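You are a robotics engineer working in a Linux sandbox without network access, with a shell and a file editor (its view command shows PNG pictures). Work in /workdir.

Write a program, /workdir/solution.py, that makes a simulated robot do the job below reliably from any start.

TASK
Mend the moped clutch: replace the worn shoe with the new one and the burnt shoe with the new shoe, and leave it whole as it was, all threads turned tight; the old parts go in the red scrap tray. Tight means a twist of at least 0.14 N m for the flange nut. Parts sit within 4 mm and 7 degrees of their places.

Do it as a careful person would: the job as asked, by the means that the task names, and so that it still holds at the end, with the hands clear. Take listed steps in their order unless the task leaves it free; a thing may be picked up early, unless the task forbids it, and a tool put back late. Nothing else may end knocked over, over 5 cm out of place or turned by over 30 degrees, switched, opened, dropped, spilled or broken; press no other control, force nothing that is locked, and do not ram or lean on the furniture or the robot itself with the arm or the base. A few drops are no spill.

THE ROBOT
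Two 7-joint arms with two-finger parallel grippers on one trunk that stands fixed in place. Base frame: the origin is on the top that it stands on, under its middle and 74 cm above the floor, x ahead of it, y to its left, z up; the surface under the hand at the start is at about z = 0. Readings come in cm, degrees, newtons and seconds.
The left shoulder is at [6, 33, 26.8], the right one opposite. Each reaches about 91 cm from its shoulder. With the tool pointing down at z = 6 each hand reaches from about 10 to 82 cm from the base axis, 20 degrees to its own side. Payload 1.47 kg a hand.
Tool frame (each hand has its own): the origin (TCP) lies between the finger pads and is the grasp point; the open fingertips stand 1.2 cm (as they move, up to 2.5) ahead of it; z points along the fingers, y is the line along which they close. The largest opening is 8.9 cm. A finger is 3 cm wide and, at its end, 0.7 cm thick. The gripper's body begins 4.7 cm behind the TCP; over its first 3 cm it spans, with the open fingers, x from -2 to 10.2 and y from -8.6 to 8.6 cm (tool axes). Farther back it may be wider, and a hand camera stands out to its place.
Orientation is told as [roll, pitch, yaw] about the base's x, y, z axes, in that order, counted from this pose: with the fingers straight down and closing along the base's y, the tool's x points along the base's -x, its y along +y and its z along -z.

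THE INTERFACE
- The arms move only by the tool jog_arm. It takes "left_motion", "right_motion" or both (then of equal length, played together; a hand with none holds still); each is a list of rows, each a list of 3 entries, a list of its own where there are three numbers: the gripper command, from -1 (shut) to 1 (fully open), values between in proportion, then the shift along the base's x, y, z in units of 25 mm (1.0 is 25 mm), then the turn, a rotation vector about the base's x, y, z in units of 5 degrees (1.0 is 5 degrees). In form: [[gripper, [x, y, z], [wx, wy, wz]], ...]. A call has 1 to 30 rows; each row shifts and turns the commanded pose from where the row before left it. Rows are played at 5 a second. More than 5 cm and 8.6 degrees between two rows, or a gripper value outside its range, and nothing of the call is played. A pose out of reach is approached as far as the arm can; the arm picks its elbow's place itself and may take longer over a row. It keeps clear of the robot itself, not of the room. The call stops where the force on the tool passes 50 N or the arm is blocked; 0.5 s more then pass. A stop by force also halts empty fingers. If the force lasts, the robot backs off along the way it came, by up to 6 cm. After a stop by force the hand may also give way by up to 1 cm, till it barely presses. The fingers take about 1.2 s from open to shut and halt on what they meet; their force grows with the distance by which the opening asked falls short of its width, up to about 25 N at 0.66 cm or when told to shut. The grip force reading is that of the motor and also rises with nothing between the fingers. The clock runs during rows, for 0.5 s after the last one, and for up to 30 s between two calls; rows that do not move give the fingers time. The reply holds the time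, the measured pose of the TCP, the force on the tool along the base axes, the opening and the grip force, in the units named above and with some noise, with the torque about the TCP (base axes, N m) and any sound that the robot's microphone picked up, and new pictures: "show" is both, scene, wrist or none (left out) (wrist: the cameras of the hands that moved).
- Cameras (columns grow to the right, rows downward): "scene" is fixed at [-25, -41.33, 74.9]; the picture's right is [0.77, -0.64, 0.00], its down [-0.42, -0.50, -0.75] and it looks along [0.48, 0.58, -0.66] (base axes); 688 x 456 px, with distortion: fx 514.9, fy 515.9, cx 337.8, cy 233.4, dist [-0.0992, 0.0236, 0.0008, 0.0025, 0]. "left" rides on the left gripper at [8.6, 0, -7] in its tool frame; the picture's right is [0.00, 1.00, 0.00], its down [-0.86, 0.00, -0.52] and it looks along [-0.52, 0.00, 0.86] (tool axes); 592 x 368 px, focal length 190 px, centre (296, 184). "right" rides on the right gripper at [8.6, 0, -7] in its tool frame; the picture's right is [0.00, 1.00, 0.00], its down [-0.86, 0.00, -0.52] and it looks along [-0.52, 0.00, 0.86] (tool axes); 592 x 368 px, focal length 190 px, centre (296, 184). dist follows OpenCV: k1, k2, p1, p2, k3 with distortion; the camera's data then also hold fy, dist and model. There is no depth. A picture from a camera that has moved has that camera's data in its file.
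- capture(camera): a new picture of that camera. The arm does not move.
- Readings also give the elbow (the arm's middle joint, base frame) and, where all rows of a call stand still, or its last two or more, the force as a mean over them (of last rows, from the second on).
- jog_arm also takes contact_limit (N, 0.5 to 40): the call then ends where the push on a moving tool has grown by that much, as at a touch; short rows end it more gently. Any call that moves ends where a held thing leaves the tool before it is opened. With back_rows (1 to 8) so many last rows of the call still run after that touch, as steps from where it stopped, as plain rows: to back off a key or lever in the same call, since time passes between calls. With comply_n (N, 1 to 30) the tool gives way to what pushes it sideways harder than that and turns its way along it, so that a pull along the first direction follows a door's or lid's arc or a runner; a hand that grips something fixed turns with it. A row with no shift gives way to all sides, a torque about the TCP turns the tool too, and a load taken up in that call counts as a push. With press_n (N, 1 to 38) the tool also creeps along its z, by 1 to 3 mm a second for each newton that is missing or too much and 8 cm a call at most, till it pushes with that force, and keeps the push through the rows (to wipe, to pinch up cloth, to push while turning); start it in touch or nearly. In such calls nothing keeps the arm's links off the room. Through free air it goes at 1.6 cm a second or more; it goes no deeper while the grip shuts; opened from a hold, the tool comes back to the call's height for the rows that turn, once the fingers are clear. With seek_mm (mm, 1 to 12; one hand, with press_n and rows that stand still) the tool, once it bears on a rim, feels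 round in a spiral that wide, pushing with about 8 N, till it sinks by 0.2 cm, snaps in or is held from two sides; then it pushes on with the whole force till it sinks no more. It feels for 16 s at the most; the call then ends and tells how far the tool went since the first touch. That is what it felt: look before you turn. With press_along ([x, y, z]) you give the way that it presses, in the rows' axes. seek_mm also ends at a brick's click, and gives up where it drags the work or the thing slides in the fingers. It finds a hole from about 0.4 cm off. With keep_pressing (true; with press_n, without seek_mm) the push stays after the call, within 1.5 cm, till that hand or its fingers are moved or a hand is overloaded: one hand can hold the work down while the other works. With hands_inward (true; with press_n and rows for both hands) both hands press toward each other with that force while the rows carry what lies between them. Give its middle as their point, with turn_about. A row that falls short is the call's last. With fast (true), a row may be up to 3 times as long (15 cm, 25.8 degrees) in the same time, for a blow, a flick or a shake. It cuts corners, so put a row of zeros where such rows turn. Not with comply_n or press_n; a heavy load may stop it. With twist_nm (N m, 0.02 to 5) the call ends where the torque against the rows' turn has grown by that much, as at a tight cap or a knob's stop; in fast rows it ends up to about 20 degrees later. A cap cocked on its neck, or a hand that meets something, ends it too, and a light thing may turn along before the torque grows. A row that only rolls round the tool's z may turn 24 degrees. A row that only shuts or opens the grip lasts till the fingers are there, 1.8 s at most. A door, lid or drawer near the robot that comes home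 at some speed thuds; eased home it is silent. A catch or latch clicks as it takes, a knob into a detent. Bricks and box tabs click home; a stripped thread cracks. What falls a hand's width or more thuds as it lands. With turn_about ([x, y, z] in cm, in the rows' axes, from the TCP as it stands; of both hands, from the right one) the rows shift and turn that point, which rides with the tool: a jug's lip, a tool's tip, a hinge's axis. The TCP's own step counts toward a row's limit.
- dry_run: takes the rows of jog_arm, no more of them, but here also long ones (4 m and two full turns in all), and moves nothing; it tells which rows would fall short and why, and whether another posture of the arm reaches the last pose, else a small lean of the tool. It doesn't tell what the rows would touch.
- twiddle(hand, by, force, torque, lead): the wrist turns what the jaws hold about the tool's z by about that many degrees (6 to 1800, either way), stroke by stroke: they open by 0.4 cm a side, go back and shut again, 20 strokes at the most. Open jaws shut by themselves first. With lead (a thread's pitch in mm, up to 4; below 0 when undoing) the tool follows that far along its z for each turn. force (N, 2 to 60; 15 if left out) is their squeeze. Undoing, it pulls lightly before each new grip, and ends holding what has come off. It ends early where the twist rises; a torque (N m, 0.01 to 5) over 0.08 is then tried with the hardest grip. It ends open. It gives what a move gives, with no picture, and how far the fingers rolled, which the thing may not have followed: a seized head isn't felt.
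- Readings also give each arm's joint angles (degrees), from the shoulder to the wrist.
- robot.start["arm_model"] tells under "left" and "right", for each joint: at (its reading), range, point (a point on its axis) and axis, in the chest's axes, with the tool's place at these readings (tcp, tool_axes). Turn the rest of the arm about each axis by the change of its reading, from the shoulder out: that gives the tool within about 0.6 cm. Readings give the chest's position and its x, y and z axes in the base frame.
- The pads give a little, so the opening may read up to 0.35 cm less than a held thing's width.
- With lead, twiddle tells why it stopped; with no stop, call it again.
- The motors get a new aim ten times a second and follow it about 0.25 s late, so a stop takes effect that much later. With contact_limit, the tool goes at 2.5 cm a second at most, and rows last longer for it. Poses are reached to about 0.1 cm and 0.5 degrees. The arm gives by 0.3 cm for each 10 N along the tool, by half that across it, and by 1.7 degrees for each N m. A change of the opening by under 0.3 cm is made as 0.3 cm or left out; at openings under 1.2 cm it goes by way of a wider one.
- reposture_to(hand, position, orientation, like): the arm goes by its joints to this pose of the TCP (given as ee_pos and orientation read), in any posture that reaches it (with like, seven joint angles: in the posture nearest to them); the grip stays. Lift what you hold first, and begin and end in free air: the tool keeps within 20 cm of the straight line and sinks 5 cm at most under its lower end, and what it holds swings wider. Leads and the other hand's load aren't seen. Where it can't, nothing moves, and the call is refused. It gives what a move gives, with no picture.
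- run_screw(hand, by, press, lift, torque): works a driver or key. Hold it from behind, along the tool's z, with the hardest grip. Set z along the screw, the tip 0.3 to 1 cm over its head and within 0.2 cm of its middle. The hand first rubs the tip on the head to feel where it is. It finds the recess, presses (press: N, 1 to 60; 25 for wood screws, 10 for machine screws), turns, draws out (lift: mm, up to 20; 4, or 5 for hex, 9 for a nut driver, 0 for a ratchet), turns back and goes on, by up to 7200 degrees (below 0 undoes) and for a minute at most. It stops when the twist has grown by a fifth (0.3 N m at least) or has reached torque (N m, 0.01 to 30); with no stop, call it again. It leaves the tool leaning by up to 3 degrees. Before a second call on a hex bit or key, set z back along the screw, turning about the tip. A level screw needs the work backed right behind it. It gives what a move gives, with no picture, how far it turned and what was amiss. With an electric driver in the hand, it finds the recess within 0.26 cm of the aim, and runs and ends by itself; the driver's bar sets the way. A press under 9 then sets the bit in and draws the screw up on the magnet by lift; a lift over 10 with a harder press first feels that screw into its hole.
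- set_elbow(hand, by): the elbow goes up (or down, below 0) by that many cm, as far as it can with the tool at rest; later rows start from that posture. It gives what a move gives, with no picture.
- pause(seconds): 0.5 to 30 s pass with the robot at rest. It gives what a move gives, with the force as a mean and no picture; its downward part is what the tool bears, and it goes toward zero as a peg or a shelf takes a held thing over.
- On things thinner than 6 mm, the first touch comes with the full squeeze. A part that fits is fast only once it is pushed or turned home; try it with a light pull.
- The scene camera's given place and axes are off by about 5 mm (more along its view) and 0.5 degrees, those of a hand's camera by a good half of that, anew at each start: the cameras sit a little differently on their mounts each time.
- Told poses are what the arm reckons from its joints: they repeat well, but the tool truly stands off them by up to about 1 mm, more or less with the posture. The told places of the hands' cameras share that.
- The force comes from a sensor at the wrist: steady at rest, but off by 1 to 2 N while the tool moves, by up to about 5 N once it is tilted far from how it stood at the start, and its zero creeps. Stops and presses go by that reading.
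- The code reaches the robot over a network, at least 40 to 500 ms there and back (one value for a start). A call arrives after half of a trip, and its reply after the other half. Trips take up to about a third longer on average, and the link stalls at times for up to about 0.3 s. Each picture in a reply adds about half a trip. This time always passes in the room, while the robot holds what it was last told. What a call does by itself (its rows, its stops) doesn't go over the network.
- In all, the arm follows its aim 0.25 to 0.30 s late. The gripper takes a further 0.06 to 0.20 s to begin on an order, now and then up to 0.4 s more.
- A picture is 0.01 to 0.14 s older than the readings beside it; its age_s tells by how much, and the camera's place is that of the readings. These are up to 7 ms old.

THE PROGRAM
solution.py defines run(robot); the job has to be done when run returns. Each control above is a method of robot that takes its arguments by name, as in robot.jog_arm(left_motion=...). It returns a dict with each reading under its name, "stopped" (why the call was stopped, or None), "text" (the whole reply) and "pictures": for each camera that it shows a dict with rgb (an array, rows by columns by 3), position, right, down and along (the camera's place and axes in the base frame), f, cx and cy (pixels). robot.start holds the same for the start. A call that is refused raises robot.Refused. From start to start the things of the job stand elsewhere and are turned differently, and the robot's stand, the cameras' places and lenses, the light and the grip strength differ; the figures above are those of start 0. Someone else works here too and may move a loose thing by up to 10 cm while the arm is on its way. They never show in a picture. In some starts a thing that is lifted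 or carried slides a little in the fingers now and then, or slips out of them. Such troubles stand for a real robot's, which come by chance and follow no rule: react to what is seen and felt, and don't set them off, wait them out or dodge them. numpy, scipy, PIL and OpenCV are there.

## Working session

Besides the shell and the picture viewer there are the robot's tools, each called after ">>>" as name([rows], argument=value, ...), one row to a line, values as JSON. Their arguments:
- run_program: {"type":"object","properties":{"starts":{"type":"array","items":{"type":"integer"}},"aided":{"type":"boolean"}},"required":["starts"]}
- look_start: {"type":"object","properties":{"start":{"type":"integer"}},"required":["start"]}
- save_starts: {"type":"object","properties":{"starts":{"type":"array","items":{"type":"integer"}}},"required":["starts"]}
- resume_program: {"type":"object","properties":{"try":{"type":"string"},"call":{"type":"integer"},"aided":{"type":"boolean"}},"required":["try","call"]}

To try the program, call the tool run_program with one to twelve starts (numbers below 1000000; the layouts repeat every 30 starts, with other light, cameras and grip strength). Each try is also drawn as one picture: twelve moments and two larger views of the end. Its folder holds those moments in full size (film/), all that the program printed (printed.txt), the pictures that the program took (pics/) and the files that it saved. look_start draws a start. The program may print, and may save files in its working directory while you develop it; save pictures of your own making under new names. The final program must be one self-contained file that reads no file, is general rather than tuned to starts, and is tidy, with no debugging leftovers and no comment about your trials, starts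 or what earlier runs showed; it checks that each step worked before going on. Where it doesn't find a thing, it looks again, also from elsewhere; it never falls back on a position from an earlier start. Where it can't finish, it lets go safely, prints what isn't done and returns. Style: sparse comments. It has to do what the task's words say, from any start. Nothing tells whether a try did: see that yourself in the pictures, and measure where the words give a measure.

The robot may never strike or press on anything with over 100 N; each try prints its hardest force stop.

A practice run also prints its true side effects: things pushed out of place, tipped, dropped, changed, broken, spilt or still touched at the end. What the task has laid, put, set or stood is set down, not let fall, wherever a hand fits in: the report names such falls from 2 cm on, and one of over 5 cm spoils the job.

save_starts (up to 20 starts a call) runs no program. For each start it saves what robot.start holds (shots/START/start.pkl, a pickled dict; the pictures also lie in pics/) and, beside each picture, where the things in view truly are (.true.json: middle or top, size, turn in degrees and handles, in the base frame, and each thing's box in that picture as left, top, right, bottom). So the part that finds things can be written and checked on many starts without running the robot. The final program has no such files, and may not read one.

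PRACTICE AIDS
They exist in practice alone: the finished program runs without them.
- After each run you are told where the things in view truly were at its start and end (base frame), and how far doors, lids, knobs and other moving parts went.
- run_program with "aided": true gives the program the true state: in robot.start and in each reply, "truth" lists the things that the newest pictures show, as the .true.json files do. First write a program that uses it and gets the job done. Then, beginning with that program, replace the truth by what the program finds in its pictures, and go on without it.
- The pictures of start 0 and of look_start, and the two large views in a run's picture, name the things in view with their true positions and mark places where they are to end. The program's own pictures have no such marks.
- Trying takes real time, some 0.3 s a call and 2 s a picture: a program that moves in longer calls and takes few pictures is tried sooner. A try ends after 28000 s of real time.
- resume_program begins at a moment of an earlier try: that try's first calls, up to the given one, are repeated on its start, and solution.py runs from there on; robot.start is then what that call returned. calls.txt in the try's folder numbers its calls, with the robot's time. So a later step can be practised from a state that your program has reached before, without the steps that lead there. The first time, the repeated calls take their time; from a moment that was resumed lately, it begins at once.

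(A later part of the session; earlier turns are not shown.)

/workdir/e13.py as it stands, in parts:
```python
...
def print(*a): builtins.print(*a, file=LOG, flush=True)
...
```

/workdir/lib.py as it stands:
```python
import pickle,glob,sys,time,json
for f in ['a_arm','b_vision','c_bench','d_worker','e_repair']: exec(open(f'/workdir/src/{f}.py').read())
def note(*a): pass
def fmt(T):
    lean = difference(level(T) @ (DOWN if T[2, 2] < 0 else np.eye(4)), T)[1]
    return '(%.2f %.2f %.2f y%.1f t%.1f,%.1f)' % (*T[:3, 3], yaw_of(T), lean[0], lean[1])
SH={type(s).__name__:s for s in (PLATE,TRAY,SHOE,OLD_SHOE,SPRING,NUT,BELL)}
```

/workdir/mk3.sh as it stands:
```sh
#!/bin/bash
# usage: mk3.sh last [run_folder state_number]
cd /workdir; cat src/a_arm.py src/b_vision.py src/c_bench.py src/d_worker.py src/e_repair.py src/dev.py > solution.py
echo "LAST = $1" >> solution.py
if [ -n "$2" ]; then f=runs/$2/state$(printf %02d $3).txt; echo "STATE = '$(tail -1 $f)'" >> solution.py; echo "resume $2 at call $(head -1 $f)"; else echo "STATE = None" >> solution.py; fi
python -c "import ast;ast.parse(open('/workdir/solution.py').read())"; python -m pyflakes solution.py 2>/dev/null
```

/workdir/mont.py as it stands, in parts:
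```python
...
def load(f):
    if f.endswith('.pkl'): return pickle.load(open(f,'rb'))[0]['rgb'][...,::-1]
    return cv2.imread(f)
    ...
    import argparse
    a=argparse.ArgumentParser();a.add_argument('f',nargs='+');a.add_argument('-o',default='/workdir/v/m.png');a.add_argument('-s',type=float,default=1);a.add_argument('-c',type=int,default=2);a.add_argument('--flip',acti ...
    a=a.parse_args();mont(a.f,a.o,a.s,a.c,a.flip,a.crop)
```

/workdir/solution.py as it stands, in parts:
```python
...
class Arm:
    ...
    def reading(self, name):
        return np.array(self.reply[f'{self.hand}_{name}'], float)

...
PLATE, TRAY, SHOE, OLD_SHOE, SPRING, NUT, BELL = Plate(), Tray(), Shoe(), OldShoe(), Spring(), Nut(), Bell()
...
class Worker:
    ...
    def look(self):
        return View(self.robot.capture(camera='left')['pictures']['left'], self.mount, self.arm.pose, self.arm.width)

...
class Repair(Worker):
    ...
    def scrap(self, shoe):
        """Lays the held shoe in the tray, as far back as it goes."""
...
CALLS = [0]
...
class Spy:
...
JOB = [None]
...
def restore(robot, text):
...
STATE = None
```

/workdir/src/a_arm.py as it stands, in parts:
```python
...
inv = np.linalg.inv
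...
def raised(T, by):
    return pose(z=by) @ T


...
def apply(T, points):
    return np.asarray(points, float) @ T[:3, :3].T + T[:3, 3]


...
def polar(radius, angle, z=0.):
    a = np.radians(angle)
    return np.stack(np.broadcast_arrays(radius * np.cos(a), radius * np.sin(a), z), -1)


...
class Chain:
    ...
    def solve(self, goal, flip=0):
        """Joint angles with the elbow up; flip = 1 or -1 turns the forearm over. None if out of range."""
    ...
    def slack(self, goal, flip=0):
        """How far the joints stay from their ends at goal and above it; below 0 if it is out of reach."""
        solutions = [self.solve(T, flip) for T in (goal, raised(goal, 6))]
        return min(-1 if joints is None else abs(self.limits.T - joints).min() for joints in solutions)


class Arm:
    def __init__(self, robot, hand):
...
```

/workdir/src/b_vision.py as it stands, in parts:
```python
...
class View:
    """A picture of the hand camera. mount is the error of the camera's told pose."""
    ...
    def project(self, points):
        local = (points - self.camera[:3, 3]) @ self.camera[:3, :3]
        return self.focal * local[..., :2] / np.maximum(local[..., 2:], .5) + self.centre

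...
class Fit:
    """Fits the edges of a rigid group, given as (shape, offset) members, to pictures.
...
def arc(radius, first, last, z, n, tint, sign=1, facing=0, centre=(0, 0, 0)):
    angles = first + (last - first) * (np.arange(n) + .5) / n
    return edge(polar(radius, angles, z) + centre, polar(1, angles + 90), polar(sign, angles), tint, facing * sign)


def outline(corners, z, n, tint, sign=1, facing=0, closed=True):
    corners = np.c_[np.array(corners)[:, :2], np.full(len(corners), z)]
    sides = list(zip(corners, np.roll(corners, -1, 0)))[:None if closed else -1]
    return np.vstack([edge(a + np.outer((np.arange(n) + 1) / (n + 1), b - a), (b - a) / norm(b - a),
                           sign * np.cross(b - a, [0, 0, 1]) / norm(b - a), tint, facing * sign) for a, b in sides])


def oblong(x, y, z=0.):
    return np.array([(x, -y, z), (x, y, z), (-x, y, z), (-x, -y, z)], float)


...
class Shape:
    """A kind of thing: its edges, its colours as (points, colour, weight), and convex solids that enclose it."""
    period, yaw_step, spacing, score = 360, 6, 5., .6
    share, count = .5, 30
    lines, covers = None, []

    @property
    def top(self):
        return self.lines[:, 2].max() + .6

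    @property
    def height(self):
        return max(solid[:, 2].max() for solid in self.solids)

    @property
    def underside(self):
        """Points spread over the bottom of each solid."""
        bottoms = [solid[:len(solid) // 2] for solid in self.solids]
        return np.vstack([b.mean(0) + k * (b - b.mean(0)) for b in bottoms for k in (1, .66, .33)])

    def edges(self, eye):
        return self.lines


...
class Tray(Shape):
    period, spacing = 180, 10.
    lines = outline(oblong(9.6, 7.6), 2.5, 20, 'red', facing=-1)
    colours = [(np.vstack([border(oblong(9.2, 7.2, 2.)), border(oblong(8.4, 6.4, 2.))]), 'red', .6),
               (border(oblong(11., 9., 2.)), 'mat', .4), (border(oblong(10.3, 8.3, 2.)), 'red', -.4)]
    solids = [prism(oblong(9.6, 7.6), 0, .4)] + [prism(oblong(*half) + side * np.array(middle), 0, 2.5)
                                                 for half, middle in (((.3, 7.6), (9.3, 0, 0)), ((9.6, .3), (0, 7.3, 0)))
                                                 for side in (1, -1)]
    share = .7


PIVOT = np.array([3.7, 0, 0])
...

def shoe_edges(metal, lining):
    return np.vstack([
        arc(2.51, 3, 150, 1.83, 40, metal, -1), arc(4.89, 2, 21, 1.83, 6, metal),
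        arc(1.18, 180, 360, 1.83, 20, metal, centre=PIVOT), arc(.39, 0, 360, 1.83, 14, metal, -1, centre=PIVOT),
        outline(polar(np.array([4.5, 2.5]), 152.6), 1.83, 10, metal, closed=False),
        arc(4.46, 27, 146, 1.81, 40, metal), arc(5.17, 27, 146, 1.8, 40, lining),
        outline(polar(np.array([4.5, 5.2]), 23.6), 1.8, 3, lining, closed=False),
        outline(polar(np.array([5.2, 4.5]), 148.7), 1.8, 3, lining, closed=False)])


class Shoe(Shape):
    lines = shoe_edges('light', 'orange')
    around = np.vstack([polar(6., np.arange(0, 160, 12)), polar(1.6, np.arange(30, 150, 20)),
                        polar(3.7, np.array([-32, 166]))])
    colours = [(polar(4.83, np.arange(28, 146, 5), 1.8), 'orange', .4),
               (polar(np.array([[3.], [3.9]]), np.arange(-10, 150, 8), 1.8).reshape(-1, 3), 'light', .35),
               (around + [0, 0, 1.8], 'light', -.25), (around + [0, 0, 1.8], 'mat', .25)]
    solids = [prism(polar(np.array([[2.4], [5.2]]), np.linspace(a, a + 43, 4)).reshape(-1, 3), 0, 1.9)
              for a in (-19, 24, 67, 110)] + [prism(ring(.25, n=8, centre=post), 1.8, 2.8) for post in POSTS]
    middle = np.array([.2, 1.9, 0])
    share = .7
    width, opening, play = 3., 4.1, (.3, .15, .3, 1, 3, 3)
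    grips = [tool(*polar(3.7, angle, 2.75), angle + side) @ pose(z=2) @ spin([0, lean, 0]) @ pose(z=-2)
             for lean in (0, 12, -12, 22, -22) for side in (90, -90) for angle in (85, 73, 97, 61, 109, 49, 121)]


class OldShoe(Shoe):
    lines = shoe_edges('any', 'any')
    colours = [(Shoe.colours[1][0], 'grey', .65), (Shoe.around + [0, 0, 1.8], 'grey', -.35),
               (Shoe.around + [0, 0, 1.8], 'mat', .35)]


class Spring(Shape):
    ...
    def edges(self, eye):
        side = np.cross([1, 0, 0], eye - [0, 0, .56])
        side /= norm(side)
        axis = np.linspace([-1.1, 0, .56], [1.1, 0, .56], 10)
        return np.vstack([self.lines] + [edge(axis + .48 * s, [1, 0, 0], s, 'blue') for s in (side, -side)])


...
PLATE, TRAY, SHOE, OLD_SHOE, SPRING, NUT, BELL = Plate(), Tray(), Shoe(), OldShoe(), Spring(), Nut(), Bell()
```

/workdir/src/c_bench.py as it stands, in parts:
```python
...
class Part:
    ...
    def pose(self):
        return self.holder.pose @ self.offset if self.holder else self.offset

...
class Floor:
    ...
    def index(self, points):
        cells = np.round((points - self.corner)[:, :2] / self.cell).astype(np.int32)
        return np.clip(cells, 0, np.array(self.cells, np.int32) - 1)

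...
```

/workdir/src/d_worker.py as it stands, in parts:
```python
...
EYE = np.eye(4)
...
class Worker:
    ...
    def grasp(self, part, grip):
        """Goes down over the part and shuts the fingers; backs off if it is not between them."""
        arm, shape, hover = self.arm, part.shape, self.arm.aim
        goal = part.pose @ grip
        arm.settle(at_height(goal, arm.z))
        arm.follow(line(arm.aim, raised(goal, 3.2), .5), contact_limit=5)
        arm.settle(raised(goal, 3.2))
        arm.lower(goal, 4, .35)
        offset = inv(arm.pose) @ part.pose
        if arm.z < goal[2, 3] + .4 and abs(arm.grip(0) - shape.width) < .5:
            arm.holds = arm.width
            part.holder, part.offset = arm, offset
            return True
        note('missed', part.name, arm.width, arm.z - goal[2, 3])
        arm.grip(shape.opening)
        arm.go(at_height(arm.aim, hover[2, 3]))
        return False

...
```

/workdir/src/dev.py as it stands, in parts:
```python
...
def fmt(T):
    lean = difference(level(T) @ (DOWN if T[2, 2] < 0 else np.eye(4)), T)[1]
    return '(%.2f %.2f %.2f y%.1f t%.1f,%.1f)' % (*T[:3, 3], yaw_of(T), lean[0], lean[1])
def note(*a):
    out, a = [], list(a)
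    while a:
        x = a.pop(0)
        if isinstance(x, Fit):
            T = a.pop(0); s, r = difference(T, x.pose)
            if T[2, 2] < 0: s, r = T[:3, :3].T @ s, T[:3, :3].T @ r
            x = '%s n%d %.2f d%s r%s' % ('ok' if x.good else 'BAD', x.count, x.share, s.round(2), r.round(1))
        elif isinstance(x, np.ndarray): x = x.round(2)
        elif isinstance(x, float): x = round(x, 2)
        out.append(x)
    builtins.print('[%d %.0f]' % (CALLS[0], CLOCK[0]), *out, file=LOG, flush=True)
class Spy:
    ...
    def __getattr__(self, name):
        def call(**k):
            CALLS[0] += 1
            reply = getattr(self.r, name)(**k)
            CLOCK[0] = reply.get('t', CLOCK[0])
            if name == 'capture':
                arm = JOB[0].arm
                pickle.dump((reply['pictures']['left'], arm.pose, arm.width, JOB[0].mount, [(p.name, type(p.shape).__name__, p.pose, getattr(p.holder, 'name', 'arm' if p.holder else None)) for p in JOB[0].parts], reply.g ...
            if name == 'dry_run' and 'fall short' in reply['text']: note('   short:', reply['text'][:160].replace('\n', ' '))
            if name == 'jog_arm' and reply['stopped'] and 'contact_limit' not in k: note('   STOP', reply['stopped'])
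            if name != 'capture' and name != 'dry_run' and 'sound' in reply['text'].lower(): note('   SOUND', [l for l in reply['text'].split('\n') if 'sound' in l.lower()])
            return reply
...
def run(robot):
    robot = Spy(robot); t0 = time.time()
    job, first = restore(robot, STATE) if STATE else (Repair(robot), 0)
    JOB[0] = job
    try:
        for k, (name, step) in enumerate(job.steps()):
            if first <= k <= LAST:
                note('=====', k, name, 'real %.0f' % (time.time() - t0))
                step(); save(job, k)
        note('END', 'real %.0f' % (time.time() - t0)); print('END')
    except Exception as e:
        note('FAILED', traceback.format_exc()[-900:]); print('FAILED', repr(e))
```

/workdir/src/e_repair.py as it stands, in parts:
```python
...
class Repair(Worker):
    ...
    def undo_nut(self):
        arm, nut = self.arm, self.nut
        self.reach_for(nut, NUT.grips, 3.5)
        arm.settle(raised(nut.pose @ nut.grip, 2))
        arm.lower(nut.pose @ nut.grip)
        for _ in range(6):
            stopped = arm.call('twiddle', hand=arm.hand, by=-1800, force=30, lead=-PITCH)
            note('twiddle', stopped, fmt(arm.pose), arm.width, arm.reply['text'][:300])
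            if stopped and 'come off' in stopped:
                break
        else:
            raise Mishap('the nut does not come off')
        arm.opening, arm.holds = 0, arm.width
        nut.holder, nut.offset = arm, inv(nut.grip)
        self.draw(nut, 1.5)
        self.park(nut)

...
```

```bash
cd /workdir; cut -c1-230 runs/018_start1/log.txt
```

```text
[0 0] ===== 0 survey real 0
[14 25] ===== 1 calibrate real 22
[26 50] calibrated 4 ok n1211 0.95 d[0.19 0.05 0.  ] r[ 0.   0.  -0.1] [-0.13 -0.02 -0.15] [0.13 0.05 0.09]
[26 50] ===== 2 nut off real 36
[29 54] refit clutch ok n82 0.91 d[0.04 0.   0.04] r[0. 0. 0.]
[29 54] refit nut ok n36 0.78 d[-0.05  0.01  0.  ] r[ 0.   0.  -0.3]
[32 126] twiddle None (29.51 3.01 11.72 y-70.5 t-0.3,0.1) 2.63 t: 125.9
left_ee_pos: [29.51, 3.01, 11.72]
left_orientation: [-0.2, -0.2, -70.5]
left_wrist_force: [0.0, -0.4, -0.4]
left_mean force: [-0.02, -0.45, -0.33]
left_moment: [0.06, -0.01, 0.0]
left_width: 2.63
left_gripper_force: 0.0
left_joint angles: [15.3, -8.6, 36.7, 144.6, 8.0, 42.5, 155.3]
left_elb
[33 199] twiddle None (29.48 3.02 12.00 y-70.2 t-0.4,-0.8) 2.63 t: 199.1
left_ee_pos: [29.48, 3.02, 12.0]
left_orientation: [0.6, -0.6, -70.2]
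left_wrist_force: [-0.3, -0.4, -0.6]
left_mean force: [-0.26, -0.51, -0.6]
left_moment: [0.06, -0.05, -0.01]
left_width: 2.63
left_gripper_force: 0.1
left_joint angles: [12.9, -9.9, 39.3, 145.0, 8.7, 42.3, 155.3]
left_elb
[34 230] twiddle it has come off its thread and is still held (29.45 2.97 12.70 y-70.2 t-0.2,-0.8) 1.68 t: 229.9
left_ee_pos: [29.45, 2.97, 12.7]
left_orientation: [0.7, -0.5, -70.2]
left_wrist_force: [0.0, -0.6, -0.8]
left_moment: [0.09, -0.01, -0.01]
left_width: 1.68
left_gripper_force: 27.8
left_joint angles: [12.9, -10.9, 39.4, 144.4, 9.2, 43.8, 154.9]
left_elbow: [3.7, 30.1, 56.32]
right_ee_pos: 
[41 246] ===== 3 bell off real 196
[44 252] refit clutch ok n83 0.98 d[-0.   -0.   -0.04] r[ 0.  0. -0.]
[44 252] refit bell ok n184 0.97 d[-0.03  0.   -0.01] r[ 0.  0. -0.]
[60 284] ===== 4 springs off real 221
[63 288] refit clutch ok n123 1.00 d[-0.03 -0.02 -0.01] r[0. 0. 0.]
[63 288] refit spring BAD n0 0.00 d[0. 0. 0.] r[0. 0. 0.]
[79 324] refit clutch ok n121 1.00 d[0.   0.   0.05] r[ 0.  0. -0.]
[79 324] refit spring BAD n0 0.00 d[0. 0. 0.] r[0. 0. 0.]
[95 352] ===== 5 apart real 266
[98 355] refit clutch ok n52 1.00 d[-0.03 -0.02 -0.03] r[ 0.  0. -0.]
[98 355] shades [np.float32(44.600533), np.float32(14.196543)] (29.40 3.05 3.49 y-90.1 t0.0,0.0)
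[98 355] END real 269
```

View /workdir/runs/018_start1/film.png

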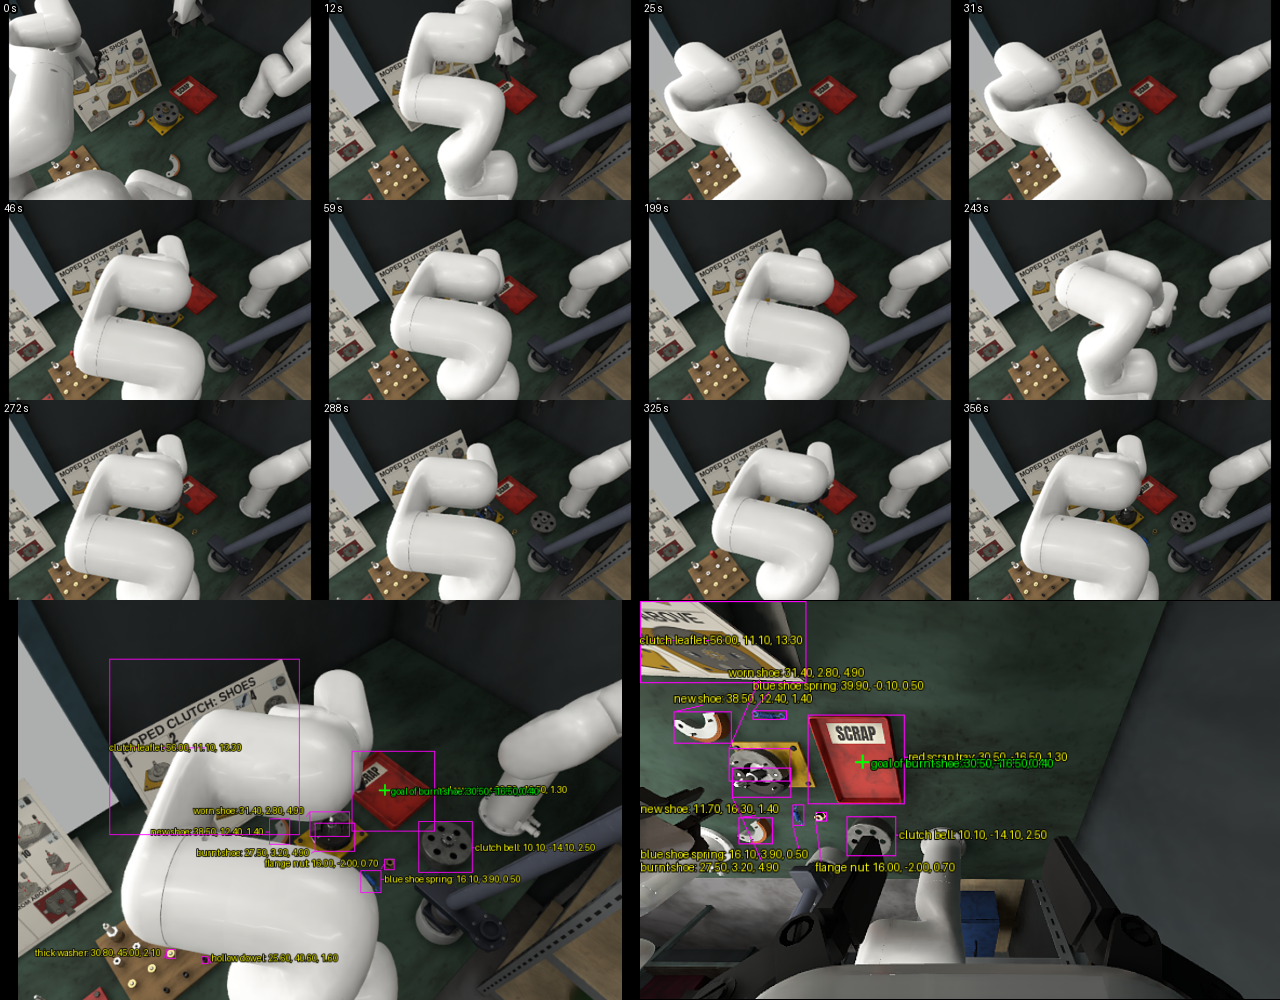

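```bash
cd /workdir; python - <<'E'
s=open('src/b_vision.py').read()
s=s.replace('''    @property
    def top(self):
        return self.lines[:, 2].max() + .6

    @property
    def height(self):
        return max(solid[:, 2].max() for solid in self.solids)

''','''    @property
    def top(self):
        """Solids that rise above this height can hide the edges."""
        return max(self.lines[:, 2].max() + .6, 1.3)

''')
open('src/b_vision.py','w').write(s)
s=open('src/a_arm.py').read()
s=s.replace('''        """How far the joints stay from their ends at goal and above it; below 0 if it is out of reach."""
        solutions = [self.solve(T, flip) for T in (goal, raised(goal, 6))]
        return min(-1 if joints is None else abs(self.limits.T - joints).min() for joints in solutions)
''','''        """How far the joints stay from their ends at goal and above it; below 0 if it is out of reach."""
        solutions = [self.solve(T, flip) for T in (goal, raised(goal, 6))]
        if any(joints is None for joints in solutions):
            return -1
        return min(abs(self.limits.T - joints).min() * (1 - abs(joints[6]) / 400) for joints in solutions)
''')
open('src/a_arm.py','w').write(s)
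s=open('src/dev.py').read()
s=s.replace("elif isinstance(x, float): x = round(x, 2)","elif isinstance(x, float): x = round(x, 2)\n        elif isinstance(x, str): x = x.replace('\\n', ' | ')")
open('src/dev.py','w').write(s)
s=open('src/e_repair.py').read()
s=s.replace("note('twiddle', stopped, fmt(arm.pose), arm.width, arm.reply['text'][:300])","note('twiddle', stopped, fmt(arm.pose), arm.width)")
open('src/e_repair.py','w').write(s)
E
./mk3.sh 10 018_start1 5; tail -3 runs/018_start1/calls.txt | cut -c1-150
```

```text
resume 018_start1 at call 98
96 352.2 s dry_run
97 355.2 s jog_arm
98 355.6 s capture
```

>>> resume_program(try="runs/018_start1", call=98, aided=true)

```text
start 1: the program ran to its end; ended at 538 s after 100 calls; force stops 0; side effects: none; picture: runs/019_start1/film.png
truly, at the start (base frame, cm): new shoe middle [38.5, 12.4, 1.4], turned 123.0 degrees; new shoe middle [11.7, 16.3, 1.4], turned 147.0 degrees; blue shoe spring middle [29.7, 5.7, 5.9], turned 175.0 degrees; blue shoe spring middle [29.3, 0.3, 5.9], turned 175.0 degrees; clutch bell middle [29.5, 3.0, 6.1], turned -90.0 degrees; flange nut middle [29.5, 3.0, 9.3], turned -90.0 degrees; worn shoe middle [31.4, 2.8, 4.9], turned -90.0 degrees; burnt shoe middle [27.6, 3.2, 4.9], turned 90.0 degrees; red scrap tray top [30.5, -16.5, 0.4], turned -90.0 degrees; clutch leaflet middle [56.0, 11.1, 13.3], turned -92.0 degrees; red plug cap middle [41.4, 43.8, 3.4], turned -90.0 degrees; long head nut middle [36.0, 40.6, 2.1], turned -90.0 degrees; thick washer middle [30.8, 40.6, 2.1], turned -90.0 degrees; long head nut middle [36.0, 45.0, 2.1], turned -90.0 degrees; red scrap tray middle [30.5, -16.5, 1.3], turned -90.0 degrees; thick washer middle [30.8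, 45.0, 2.1], turned -90.0 degrees
truly, at the end (base frame, cm): new shoe middle [31.4, 2.9, 4.9], turned -89.0 degrees; new shoe middle [11.7, 16.3, 1.4], turned 147.0 degrees; blue shoe spring middle [39.9, -0.1, 0.5], turned 85.0 degrees; blue shoe spring middle [16.1, 3.9, 0.5], turned 175.0 degrees; clutch bell middle [10.1, -14.1, 2.5], turned -90.0 degrees; flange nut middle [16.0, -2.0, 0.7], turned -130.0 degrees; worn shoe middle [35.8, -17.5, 1.8], turned 106.0 degrees; burnt shoe middle [23.5, -2.6, 1.8], turned 117.0 degrees; red scrap tray top [30.5, -16.5, 0.4], turned -90.0 degrees; red scrap tray middle [30.5, -16.5, 1.3], turned -90.0 degrees; clutch leaflet middle [56.0, 11.1, 13.3], turned -92.0 degrees
FAILED Dropped('a part slipped out of the fingers')
```

```bash
cd /workdir; cut -c1-260 runs/019_start1/log.txt
```

```text
[99 357] ===== 6 worn out real 1
[102 361] refit clutch ok n80 1.00 d[0.01 0.04 0.05] r[0. 0. 0.]
[102 361] refit worn shoe ok n122 0.72 d[-0.11  0.04  0.05] r[-0.   5.7  0. ]
[104 366] caged -0.1
[108 373] swung False 0.48 (35.74 1.85 8.21 y21.5 t0.1,0.0) (35.72 1.83 8.12 y21.2 t0.0,0.0) [ 0.2 -0.5 -0.5]
[113 379] refit clutch ok n84 0.92 d[-0.    0.    0.02] r[ 0.   0.  -0.1]
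[113 379] refit worn shoe BAD n116 0.69 d[-0.03  0.11 -0.04] r[0.  0.  1.8]
[123 402] held worn shoe ok n86 0.72 d[ 0.01 -0.19  0.12] r[-0.4  2.6 -0.8]
[123 402] refit scrap tray BAD n15 0.27 d[-0.02  0.29 -0.  ] r[ 0.  0. -0.]
[123 402] no tray
[127 410] ===== 7 new 1 real 45
[130 415] refit new shoe ok n141 0.98 d[ 0.   -0.13 -0.  ] r[ 0.   0.  -0.6]
[148 445] refit new shoe ok n171 0.99 d[-0.16  0.08 -0.  ] r[0.  0.  1.3]
[157 465] refit clutch ok n72 0.80 d[ 0.02  0.04 -0.  ] r[0. 0. 0.]
[157 465] held new shoe ok n101 0.91 d[-0.1   0.02 -0.04] r[ 0.1  0.1 -0.9]
[159 468] insert new shoe (34.33 -0.88 6.22 y38.8 t-0.0,-0.0) (34.33 -0.90 8.44 y38.6 t0.1,-0.3)
[160 473]    down True -0.04 (34.39 -0.93 6.18 y38.5 t0.0,0.4) [ 0.1 -0.6  0.3] [0.1  0.02 0.  ]
[165 479] refit clutch ok n92 1.00 d[-0.04 -0.05 -0.08] r[ 0.  0. -0.]
[165 479] refit new shoe ok n165 0.95 d[-0.02  0.02 -0.03] r[-0.8  1.7  0.4]
[167 484] caged -0.01
[171 490] swung True 0.48 (32.15 5.54 8.07 y65.9 t0.2,0.0) (32.12 5.58 8.05 y66.1 t0.0,0.0) [ 1.4 -0.9  0.4]
[173 494] ===== 8 burnt out real 118
[176 500] refit clutch ok n81 1.00 d[0.06 0.02 0.05] r[0. 0. 0.]
[176 500] refit burnt shoe BAD n95 0.56 d[ 0.09 -0.01  0.02] r[ 0.8 -3.2  0.2]
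[178 505] caged -0.04
[181 512] swung False 0.48 (23.13 4.34 8.11 y-158.8 t-0.0,-0.2) (23.13 4.36 8.10 y-158.9 t0.0,0.0) [ 0.2 -0.7  0.2]
[186 518] refit clutch ok n88 0.99 d[-0.01 -0.05 -0.01] r[0. 0. 0.]
[186 518] refit burnt shoe BAD n119 0.69 d[-0.08 -0.05 -0.04] r[ 0.   0.  -1.1]
[198 538]    STOP stopped in row 11 (left hand): the held thing left the tool; the commanded pose is now the measured one
[198 538] FAILED Traceback (most recent call last): |   File "solution.py", line 1234, in run |     step(); save(job, k) |     ~~~~^^ |   File "solution.py", line 1154, in <lambda> |     ('burnt out', lambda: self.remove_shoe(self.old[1])), |                  
```

```bash
cd /workdir; tail -16 runs/019_start1/calls.txt; ls runs/019_start1 runs/019_start1/film; cat > show.py <<'E'
# overlay of believed part poses on saved captures:  show.py run c1 c2 ... [-s scale] [--crop]
exec(open('/workdir/lib.py').read())
import argparse
a=argparse.ArgumentParser();a.add_argument('run');a.add_argument('n',nargs='+',type=int);a.add_argument('-s',type=float,default=1.5);a.add_argument('-c',type=int,default=2);a.add_argument('--crop',type=int,nargs=4,default=[116,0,476,300]);a.add_argument('--raw',action='store_true');a.add_argument('-g',type=float,default=.75)
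a=a.parse_args(); ims=[]
for n in a.n:
    pic,T,w,M,parts,truth=pickle.load(open(f'/workdir/runs/{a.run}/c{n:03d}.pkl','rb')); v=View(pic,M,T,w)
    x0,y0,x1,y1=a.crop
    im=cv2.resize(np.ascontiguousarray(pic['rgb'][y0:y1,x0:x1,::-1]),None,fx=a.s,fy=a.s,interpolation=cv2.INTER_CUBIC); im=(255*(im/255.)**a.g).astype(np.uint8)
    if not a.raw:
        for name,sh,P,h in parts:
            e=SH[sh].edges(apply(inv(P),v.camera[:3,3]))
            for x,y in (v.project(apply(P,e[:,:3]))+.5-[x0,y0])*a.s:
                if 0<=x<im.shape[1] and 0<=y<im.shape[0]: im[int(y),int(x)]=(0,255,0) if h!='arm' else (255,0,255)
    cv2.putText(im,str(n),(4,14),0,.5,(0,255,255),1); ims.append(im)
while len(ims)%a.c: ims.append(ims[0]*0)
cv2.imwrite('/workdir/v/m.png',np.vstack([np.hstack(ims[k:k+a.c]) for k in range(0,len(ims),a.c)]))
E
python show.py 019_start1 113 123 157 186
```

```text
183 515.2 s jog_arm
184 515.6 s dry_run
185 517.9 s jog_arm
186 518.2 s capture
187 519.4 s jog_arm
188 521.4 s jog_arm
189 522.4 s jog_arm
190 523.5 s jog_arm
191 524.5 s jog_arm
192 525.5 s jog_arm
193 526.5 s jog_arm
194 530.8 s jog_arm
195 532.4 s jog_arm
196 534.9 s jog_arm
197 535.3 s dry_run
198 538.2 s jog_arm
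runs/019_start1:
c102.pkl
c113.pkl
c123.pkl
c130.pkl
c148.pkl
c157.pkl
c165.pkl
c176.pkl
c186.pkl
calls.txt
film
film.png
log.txt
pics
printed.txt
solution.py
state06.txt
state07.txt

runs/019_start1/film:
00_0s.png
01_19s.png
02_31s.png
03_51s.png
04_126s.png
05_243s.png
06_272s.png
07_325s.png
08_362s.png
09_428s.png
10_479s.png
11_538s.png
```

View /workdir/v/m.png

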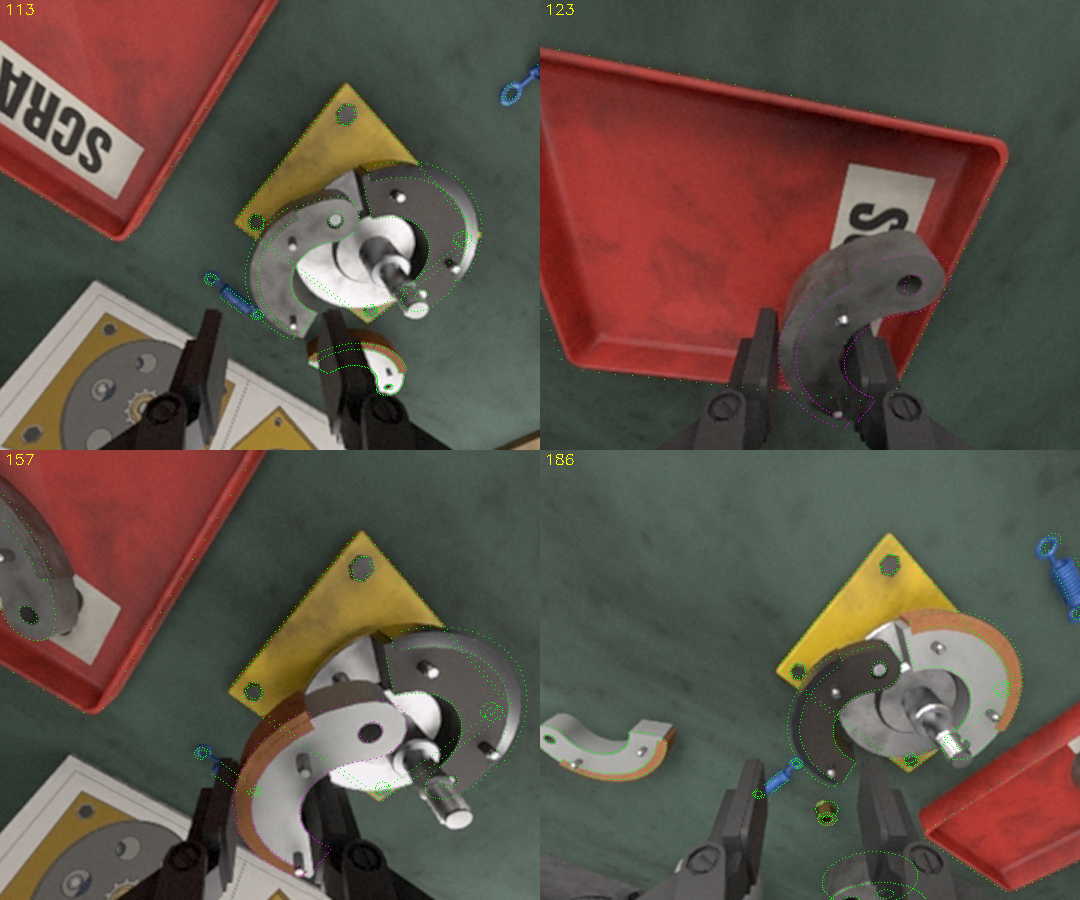

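```bash
cd /workdir; cat > x1.py <<'E'

def run(robot):
    robot = Spy(robot)
    job, first = restore(robot, STATE); JOB[0] = job; arm = job.arm
    arm.aim = arm.pose; arm.opening = 0; arm.holds = arm.width
    def tr(tag):
        job.look(); d = robot.capture(camera='scene')
        T = pickle.load(open('c%03d.pkl' % (CALLS[0] - 1), 'rb'))[-1]
        note(tag, fmt(arm.pose), arm.width, arm.reading('gripper_force'), arm.reading('wrist_force'), [(t['centre'], t['yaw'], t['tilt']) for t in T if t['name'] == 'burnt shoe'])
    tr('drawn')
    shoe = job.old[1]; shoe.holder = arm; shoe.offset = inv(SHOE.grips[0])
    try: job.scrap(shoe)
    except Dropped: note(arm.reply['text'])
    tr('after')
E
./mk3.sh 10 019_start1 7; cat x1.py >> solution.py
```

```text
resume 019_start1 at call 173
```

>>> resume_program(try="runs/019_start1", call=196, aided=true)

```text
start 1: the program crashed; ended at 525 s after 3 calls; force stops 0; side effects: none; picture: runs/020_start1/film.png
truly, at the start (base frame, cm): new shoe middle [38.5, 12.4, 1.4], turned 123.0 degrees; new shoe middle [11.7, 16.3, 1.4], turned 147.0 degrees; blue shoe spring middle [29.7, 5.7, 5.9], turned 175.0 degrees; blue shoe spring middle [29.3, 0.3, 5.9], turned 175.0 degrees; clutch bell middle [29.5, 3.0, 6.1], turned -90.0 degrees; flange nut middle [29.5, 3.0, 9.3], turned -90.0 degrees; worn shoe middle [31.4, 2.8, 4.9], turned -90.0 degrees; burnt shoe middle [27.6, 3.2, 4.9], turned 90.0 degrees; red scrap tray top [30.5, -16.5, 0.4], turned -90.0 degrees; clutch leaflet middle [56.0, 11.1, 13.3], turned -92.0 degrees; red plug cap middle [41.4, 43.8, 3.4], turned -90.0 degrees; long head nut middle [36.0, 40.6, 2.1], turned -90.0 degrees; thick washer middle [30.8, 40.6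, 2.1], turned -90.0 degrees; long head nut middle [36.0, 45.0, 2.1], turned -90.0 degrees; red scrap tray middle [30.5, -16.5, 1.3], turned -90.0 degrees; thick washer middle [30.8, 45.0, 2.1], turned -90.0 degrees
truly, at the end (base frame, cm): new shoe middle [38.1, 19.3, 1.4], turned 124.0 degrees; new shoe middle [11.7, 16.3, 1.4], turned 147.0 degrees; blue shoe spring middle [39.9, -0.1, 0.5], turned 85.0 degrees; blue shoe spring middle [16.1, 3.9, 0.5], turned 175.0 degrees; clutch bell middle [10.1, -14.1, 2.5], turned -90.0 degrees; flange nut middle [16.0, -2.0, 0.7], turned -130.0 degrees; worn shoe middle [35.8, -17.6, 1.8], turned 106.0 degrees; burnt shoe middle [27.5, 3.2, 4.9], turned 90.0 degrees; red scrap tray top [30.5, -16.5, 0.4], turned -90.0 degrees; hollow dowel middle [25.6, 40.6, 1.6], turned -90.0 degrees; thick washer middle [30.8, 40.6, 2.1], turned -90.0 degrees; long head nut middle [36.0, 40.6, 2.1], turned -90.0 degrees; hollow dowel middle [25.6, 45.0, 1.6], turned -90.0 degrees; thick washer middle [30.8, 45.0, 2.1], turned -90.0 degrees; long head nut middle [36.0, 45.0, 2.1], turned -90.0 degrees; red plug cap middle [41.4, 43.8, 3.4], turned -90.0 degrees
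Traceback (most recent call last):
  File "solution.py", line 1249, in run
    tr('drawn')
    ~~^^^^^^^^^
  File "solution.py", line 1246, in tr
    job.look(); d = robot.capture(camera='scene')
                    ~~~~~~~~~~~~~^^^^^^^^^^^^^^^^
  File "solution.py", line 1193, in call
    pickle.dump((reply['pictures']['left'], arm.pose, arm.width, JOB[0].mount, [(p.name, type(p.shape).__name__, p.pose, getattr(p.holder, 'name', 'arm' if p.holder else None)) for p in JOB[0].parts], reply.get('truth')), open('c%03d.pkl' % CALLS[0], 'wb'))
                 ~~~~~~~~~~~~~~~~~^^^^^^^^
KeyError: 'left'
```

```bash
cd /workdir; cut -c1-700 runs/020_start1/log.txt; ls runs/020_start1
```

```text
c175.pkl
calls.txt
film
film.png
log.txt
pics
printed.txt
solution.py
```

```bash
cd /workdir; python show.py 019_start1 102 176 113 186 --crop 200 60 460 240 -s 2.2 --raw -g .6
```

```text
(no output)
```

View /workdir/v/m.png

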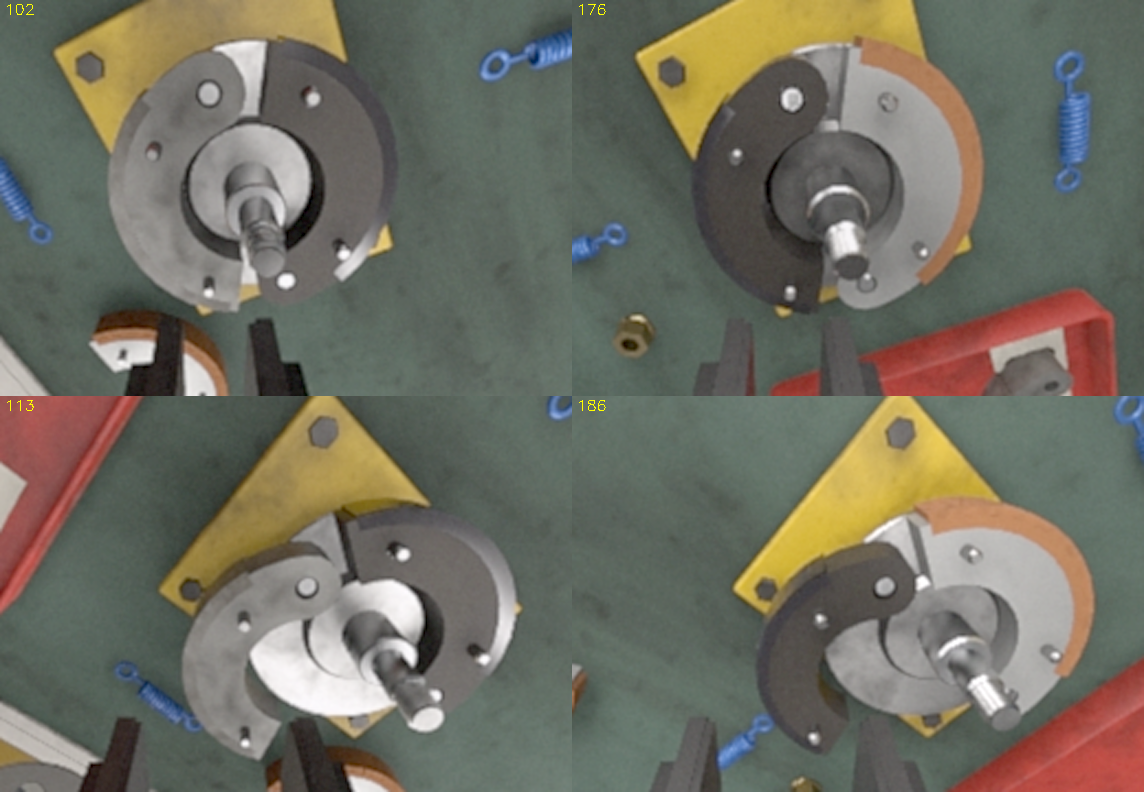

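```bash
cd /workdir; cat geo.py | head -60; cat ortho.py
```

```text
# offline geometry fitting
import numpy as np, cv2, pickle
from scipy.spatial.transform import Rotation as Rot
def rv(v): return Rot.from_rotvec(np.radians(v)).as_matrix()
def rz(a):
    c,s=np.cos(np.radians(a)),np.sin(np.radians(a)); return np.array([[c,-s,0],[s,c,0],[0,0,1]])
KEYS={'yellow':(.5,.5,-1),'orange':(1,-1,0),'blue':(-.8,-.2,1),'light':(.33,.33,.33),'dark':(-.33,-.33,-.33),'lining':(0,-.3,-.7),'any':None}
class View:
    def __init__(s,f):
        p,d=pickle.load(open(f,'rb')); s.name=f; s.d=d
        s.rgb=255*(p["rgb"].astype(np.float32)/255)**float(__import__("os").environ.get("G",1)); s.R0=np.array([p['right'],p['down'],p['along']]); s.c0=np.array(p['position']); s.f0=p['f']; s.pp=np.array([p['cx'],p['cy']])-.5
        s.set(np.zeros(7))
    def set(s,fix): s.R=rv(fix[3:6])@s.R0; s.c=s.c0+fix[:3]@s.R0; s.f=s.f0+fix[6]
    def proj(s,P):
        q=(P-s.c)@s.R.T; return s.f*q[...,:2]/np.maximum(q[...,2:],.1)+s.pp
    def search(s,P,T,N,key,r):
        u=s.proj(P); t=s.proj(P+.01*T)-u; n=np.c_[t[:,1],-t[:,0]]; n/=np.linalg.norm(n,axis=1)[:,None]+1e-12
        n*=np.where(((s.proj(P+.01*N)-u)*n).sum(1)<0,-1,1)[:,None]
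        ts=np.arange(-r-1,r+1.01,.5); g=(u[:,None]+n[:,None]*ts[:,None]).astype(np.float32)
        I=cv2.remap(s.rgb,g[...,0],g[...,1],cv2.INTER_CUBIC,borderMode=cv2.BORDER_REPLICATE)
        D=I[:,:-2]-I[:,2:]; ts=ts[1:-1]
        G=np.linalg.norm(D,axis=2)/1.7 if KEYS[key] is None else D@np.array(KEYS[key],np.float32)
        pk=(G[:,1:-1]>=G[:,:-2])&(G[:,1:-1]>=G[:,2:])
        sc=np.where(pk,G[:,1:-1],0)*np.exp(-.5*(ts[1:-1]/r)**2); k=sc.argmax(1)+1; i=np.arange(len(k))
        a,b,c=G[i,k-1],G[i,k],G[i,k+1]; off=ts[k]+.5*np.clip(.5*(a-c)/np.minimum(a-2*b+c,-1e-6),-1,1)
        ok=(sc.max(1)>1)&(u>3).all(1)&(u<[588,364]).all(1)
        return u+n*off[:,None],n,ok,b
def arc(r,a0,a1,z,n,c=(0,0),out=1):
    a=np.radians(a0+(a1-a0)*(np.arange(n)+.5)/n); N=np.c_[np.cos(a),np.sin(a),0*a]
    return N*r+[c[0],c[1],z],np.c_[-N[:,1],N[:,0],0*a],N*out
def seg(a,b,n,N=None):
    a,b=np.array(a,float),np.array(b,float); T=(b-a)/np.linalg.norm(b-a); N=np.cross(T,[0,0,1]) if N is None else np.array(N,float)
    return a+(b-a)*((np.arange(n)+.5)/n)[:,None],np.tile(T,(n,1)),np.tile(N,(n,1))
def place(e,R,t): return e[0]@R.T+t,e[1]@R.T,e[2]@R.T
def hull(v,P,grow=2):
    m=np.zeros(v.rgb.shape[:2],np.uint8); h=cv2.convexHull(np.clip(v.proj(P),-2000,2000).astype(np.int32)); cv2.fillConvexPoly(m,h,1)
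    return cv2.dilate(m,np.ones((2*grow+1,)*2,np.uint8))>0
def cyl(c,r,z0,z1): return np.r_[arc(r,0,360,z0,24,c)[0],arc(r,0,360,z1,24,c)[0]]
CAM=np.array([[0,1,0],[-.857,0,-.515],[-.515,0,.857]])
def fingers(v,w):
    Rt=v.R0.T@CAM; pt=v.c0-Rt@[8.6,0,-7]; tip=np.interp(w,[0,2,4,6,8.9],[2.45,2.52,2.45,2.11,1.25]); m=np.zeros(v.rgb.shape[:2],bool); m[325:]=1
    for s in (-1,1):
        P=[[x,s*(w/2+y),tip-z] for x in(-1.6,1.6) for y,z in[(-.1,0),(.9,0),(1.6,1),(2.2,4.2),(-.1,7),(4,7)]]
        m|=hull(v,np.array(P)@Rt.T+pt,3)
    return m
def fit(views,model,x0,sig,fixof=None,rs=(5,3,2,1.5,1.5),verbose=True):
    """model(x,view_index,view)->list of (edges,key,facing,mask)"""
    x=np.array(x0,float); sig=np.array(sig,float); free=np.where(sig>0)[0]
    def prep(x):
        if fixof:
            for i,v in enumerate(views): v.set(fixof(x,i))
    for r in rs:
        prep(x); obs=[]
        for i,v in enumerate(views):
            for (P,T,N),key,fac,mask in model(x,i,v,True):
                e,n,ok,b=v.search(P,T,N,key,r)
                f=((v.c-P)*N).sum(1)/np.linalg.norm(v.c-P,axis=1)
                if fac: ok&=f*fac>.02
                if mask is not None:
                    u=np.clip(np.round(v.proj(P)).astype(int),0,[591,367]); ok&=~mask[u[:,1],u[:,0]]
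import sys,pickle,cv2,numpy as np
def cam(p):
    R=np.array([p['right'],p['down'],p['along']],float); return R,np.array(p['position'],float),p['f'],p['cx'],p['cy']
def proj(p,P):
    R,c,f,cx,cy=cam(p); q=(P-c)@R.T; return np.stack([f*q[...,0]/q[...,2]+cx,f*q[...,1]/q[...,2]+cy],-1)
def ortho(p,c,z,half=7,res=0.02):
    n=int(2*half/res); g=(np.arange(n)+.5)*res-half
    X,Y=np.meshgrid(c[0]+g,c[1]-g); uv=proj(p,np.stack([X,Y,np.full_like(X,z)],-1)).astype(np.float32)-0.5
    return cv2.remap(p['rgb'][...,::-1].copy(),uv[...,0],uv[...,1],cv2.INTER_CUBIC)
```

```bash
cd /workdir; cat > t4.py <<'E'
exec(open('lib.py').read())
def load(run,n):
    pic,T,w,M,parts,truth=pickle.load(open(f'/workdir/runs/{run}/c{n:03d}.pkl','rb')); return View(pic,M,T,w),parts,truth
D=[load('019_start1',n) for n in (102,113,176,186,157,165)]+[load('018_start1',98)]
def lines(r,z): return np.vstack([arc(2.51, 3, 150, 1.83, 40, 'any', -1), arc(4.89, 2, 21, 1.83, 6, 'any'),
        arc(1.18, 180, 360, 1.83, 20, 'any', centre=PIVOT), arc(.39, 0, 360, 1.83, 14, 'any', -1, centre=PIVOT),
        outline(polar(np.array([4.5, 2.5]), 152.6), 1.83, 10, 'any', closed=False), arc(r,27,146,z,40,'any')])
for r,z in [(5.17,1.8),(5.0,1.8),(4.9,1.8),(5.1,1.5),(5.0,1.5),(5.2,1.5),(5.2,1.2),(5.1,1.2),(5.2,.9)]:
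    OLD_SHOE.lines=lines(r,z); o=[]
    for v,parts,_ in D:
        sol=[apply(P,s) for n,sh,P,h in parts for s in SH[sh].solids]
        for n,sh,P,h in parts:
            if sh=='OldShoe' and h=='clutch':
                f=Fit([(OLD_SHOE,EYE)],[v],P,(.1,.1,.05,0,0,2),sol); o.append('%.2f'%f.share)
    print(r,z,*o)
D=[load('019_start1',n) for n in (123,113,157,102,130)]+[load('018_start1',n) for n in (16,19,22,25,98) if glob.glob(f'runs/018_start1/c{n:03d}.pkl')]
for a,b,z in [(9.6,7.6,2.5),(9.5,7.5,2.5),(9.4,7.4,2.5),(9.5,7.5,2.3),(9.3,7.3,2.5),(9.5,7.5,2.1)]:
    TRAY.lines=outline(oblong(a,b),z,20,'red',facing=-1); o=[]
    for v,parts,_ in D:
        sol=[apply(P,s) for n,sh,P,h in parts for s in SH[sh].solids]
        f=Fit([(TRAY,EYE)],[v],pose(30.4,-16.45),(.4,.4,0,0,0,2),sol); o.append('%d/%.2f(%.2f %.2f)'%(f.count,f.share,*f.pose[:2,3]))
    print(a,b,z,*o)
E
python t4.py
```

```text
5.17 1.8 0.65 0.65 0.72 0.69 0.50 0.61 0.63 0.63 0.75 0.75
5.0 1.8 0.84 0.80 0.76 0.94 0.79 0.72 0.96 0.76 0.80 0.85
4.9 1.8 0.92 0.86 0.78 0.95 0.87 0.76 0.91 0.87 0.82 0.89
5.1 1.5 0.79 0.71 0.83 0.75 0.74 0.77 0.58 0.74 0.66 0.88
5.0 1.5 0.88 0.71 0.87 0.74 0.83 0.88 0.66 0.80 0.82 0.84
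5.2 1.5 0.66 0.62 0.73 0.73 0.62 0.58 0.66 0.58 0.75 0.80
5.2 1.2 0.76 0.63 0.80 0.74 0.72 0.68 0.65 0.66 0.68 0.79
5.1 1.2 0.78 0.63 0.77 0.70 0.69 0.72 0.65 0.68 0.78 0.67
5.2 0.9 0.76 0.64 0.73 0.76 0.68 0.76 0.75 0.69 0.69 0.71
9.6 7.6 2.5 14/0.25(30.42 -16.02) 20/1.00(30.22 -16.45) 16/1.00(30.21 -16.45) 3/1.00(30.29 -16.45) 0/0.00(30.40 -16.45) 16/1.00(30.52 -16.45)
9.5 7.5 2.5 25/0.74(30.51 -16.28) 20/1.00(30.32 -16.45) 16/1.00(30.31 -16.45) 3/1.00(30.29 -16.45) 0/0.00(30.40 -16.45) 16/1.00(30.43 -16.45)
9.4 7.4 2.5 34/1.00(30.43 -16.35) 20/1.00(30.42 -16.45) 16/1.00(30.41 -16.45) 3/1.00(30.40 -16.45) 0/0.00(30.40 -16.45) 16/1.00(30.32 -16.45)
9.5 7.5 2.3 26/0.76(30.32 -16.53) 20/1.00(30.46 -16.45) 16/1.00(30.48 -16.45) 3/1.00(30.53 -16.45) 0/0.00(30.40 -16.45) 16/1.00(30.29 -16.45)
9.3 7.3 2.5 27/0.82(30.32 -16.47) 20/1.00(30.52 -16.45) 16/1.00(30.51 -16.45) 3/1.00(30.49 -16.45) 0/0.00(30.40 -16.45) 16/1.00(30.22 -16.45)
9.5 7.5 2.1 27/0.82(30.12 -16.79) 20/0.87(30.60 -16.45) 16/1.00(30.66 -16.45) 3/1.00(30.57 -16.45) 0/0.00(30.40 -16.45) 16/1.00(30.16 -16.45)
```

```bash
cd /workdir; python - <<'E'
s=open('src/b_vision.py').read()
s=s.replace("lines = outline(oblong(9.6, 7.6), 2.5, 20, 'red', facing=-1)","lines = outline(oblong(9.4, 7.4), 2.5, 26, 'red', facing=-1)")
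a=s.index('def shoe_edges'); b=s.index('class Shoe(')
s=s[:a]+'''def shoe_edges(tint):
    return np.vstack([arc(2.51, 3, 150, 1.83, 40, tint, -1), arc(4.89, 2, 21, 1.83, 6, tint),
                      arc(1.18, 180, 360, 1.83, 20, tint, centre=PIVOT),
                      arc(.39, 0, 360, 1.83, 14, tint, -1, centre=PIVOT),
                      outline(polar(np.array([4.5, 2.5]), 152.6), 1.83, 10, tint, closed=False)])


'''+s[b:]
s=s.replace('''    lines = shoe_edges('light', 'orange')
''','''    lines = np.vstack([shoe_edges('light'), arc(4.46, 27, 146, 1.81, 40, 'light'), arc(5.17, 27, 146, 1.8, 40, 'orange'),
                       outline(polar(np.array([4.5, 5.2]), 23.6), 1.8, 3, 'orange', closed=False),
                       outline(polar(np.array([5.2, 4.5]), 148.7), 1.8, 3, 'orange', closed=False)])
''')
s=s.replace('''    lines = shoe_edges('any', 'any')
''','''    lines = np.vstack([shoe_edges('any'), arc(4.92, 27, 146, 1.8, 40, 'any')])
    share = .6
''')
open('src/b_vision.py','w').write(s)
s=open('src/d_worker.py').read()
s=s.replace('''            part.holder, part.offset = arm, offset
            return True''','''            part.holder, part.offset = arm, offset
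            note('gripped', part.name, arm.width, arm.z - goal[2, 3], arm.reading('wrist_force'))
            return True''')
open('src/d_worker.py','w').write(s)
s=open('src/dev.py').read()
s=s.replace("if name == 'capture':","if name == 'capture' and k['camera'] == 'left':")
s=s.replace("note('   STOP', reply['stopped'])","note('   STOP', reply['stopped'][:70], reply['left_ee_pos'], reply['left_width'])")
s=s.replace("note('FAILED', traceback.format_exc()[-900:])","note('FAILED', repr(e), [(f.name, f.lineno) for f in traceback.extract_tb(e.__traceback__)])")
open('src/dev.py','w').write(s)
E
./mk3.sh 15 018_start1 5
```

```text
resume 018_start1 at call 98
```

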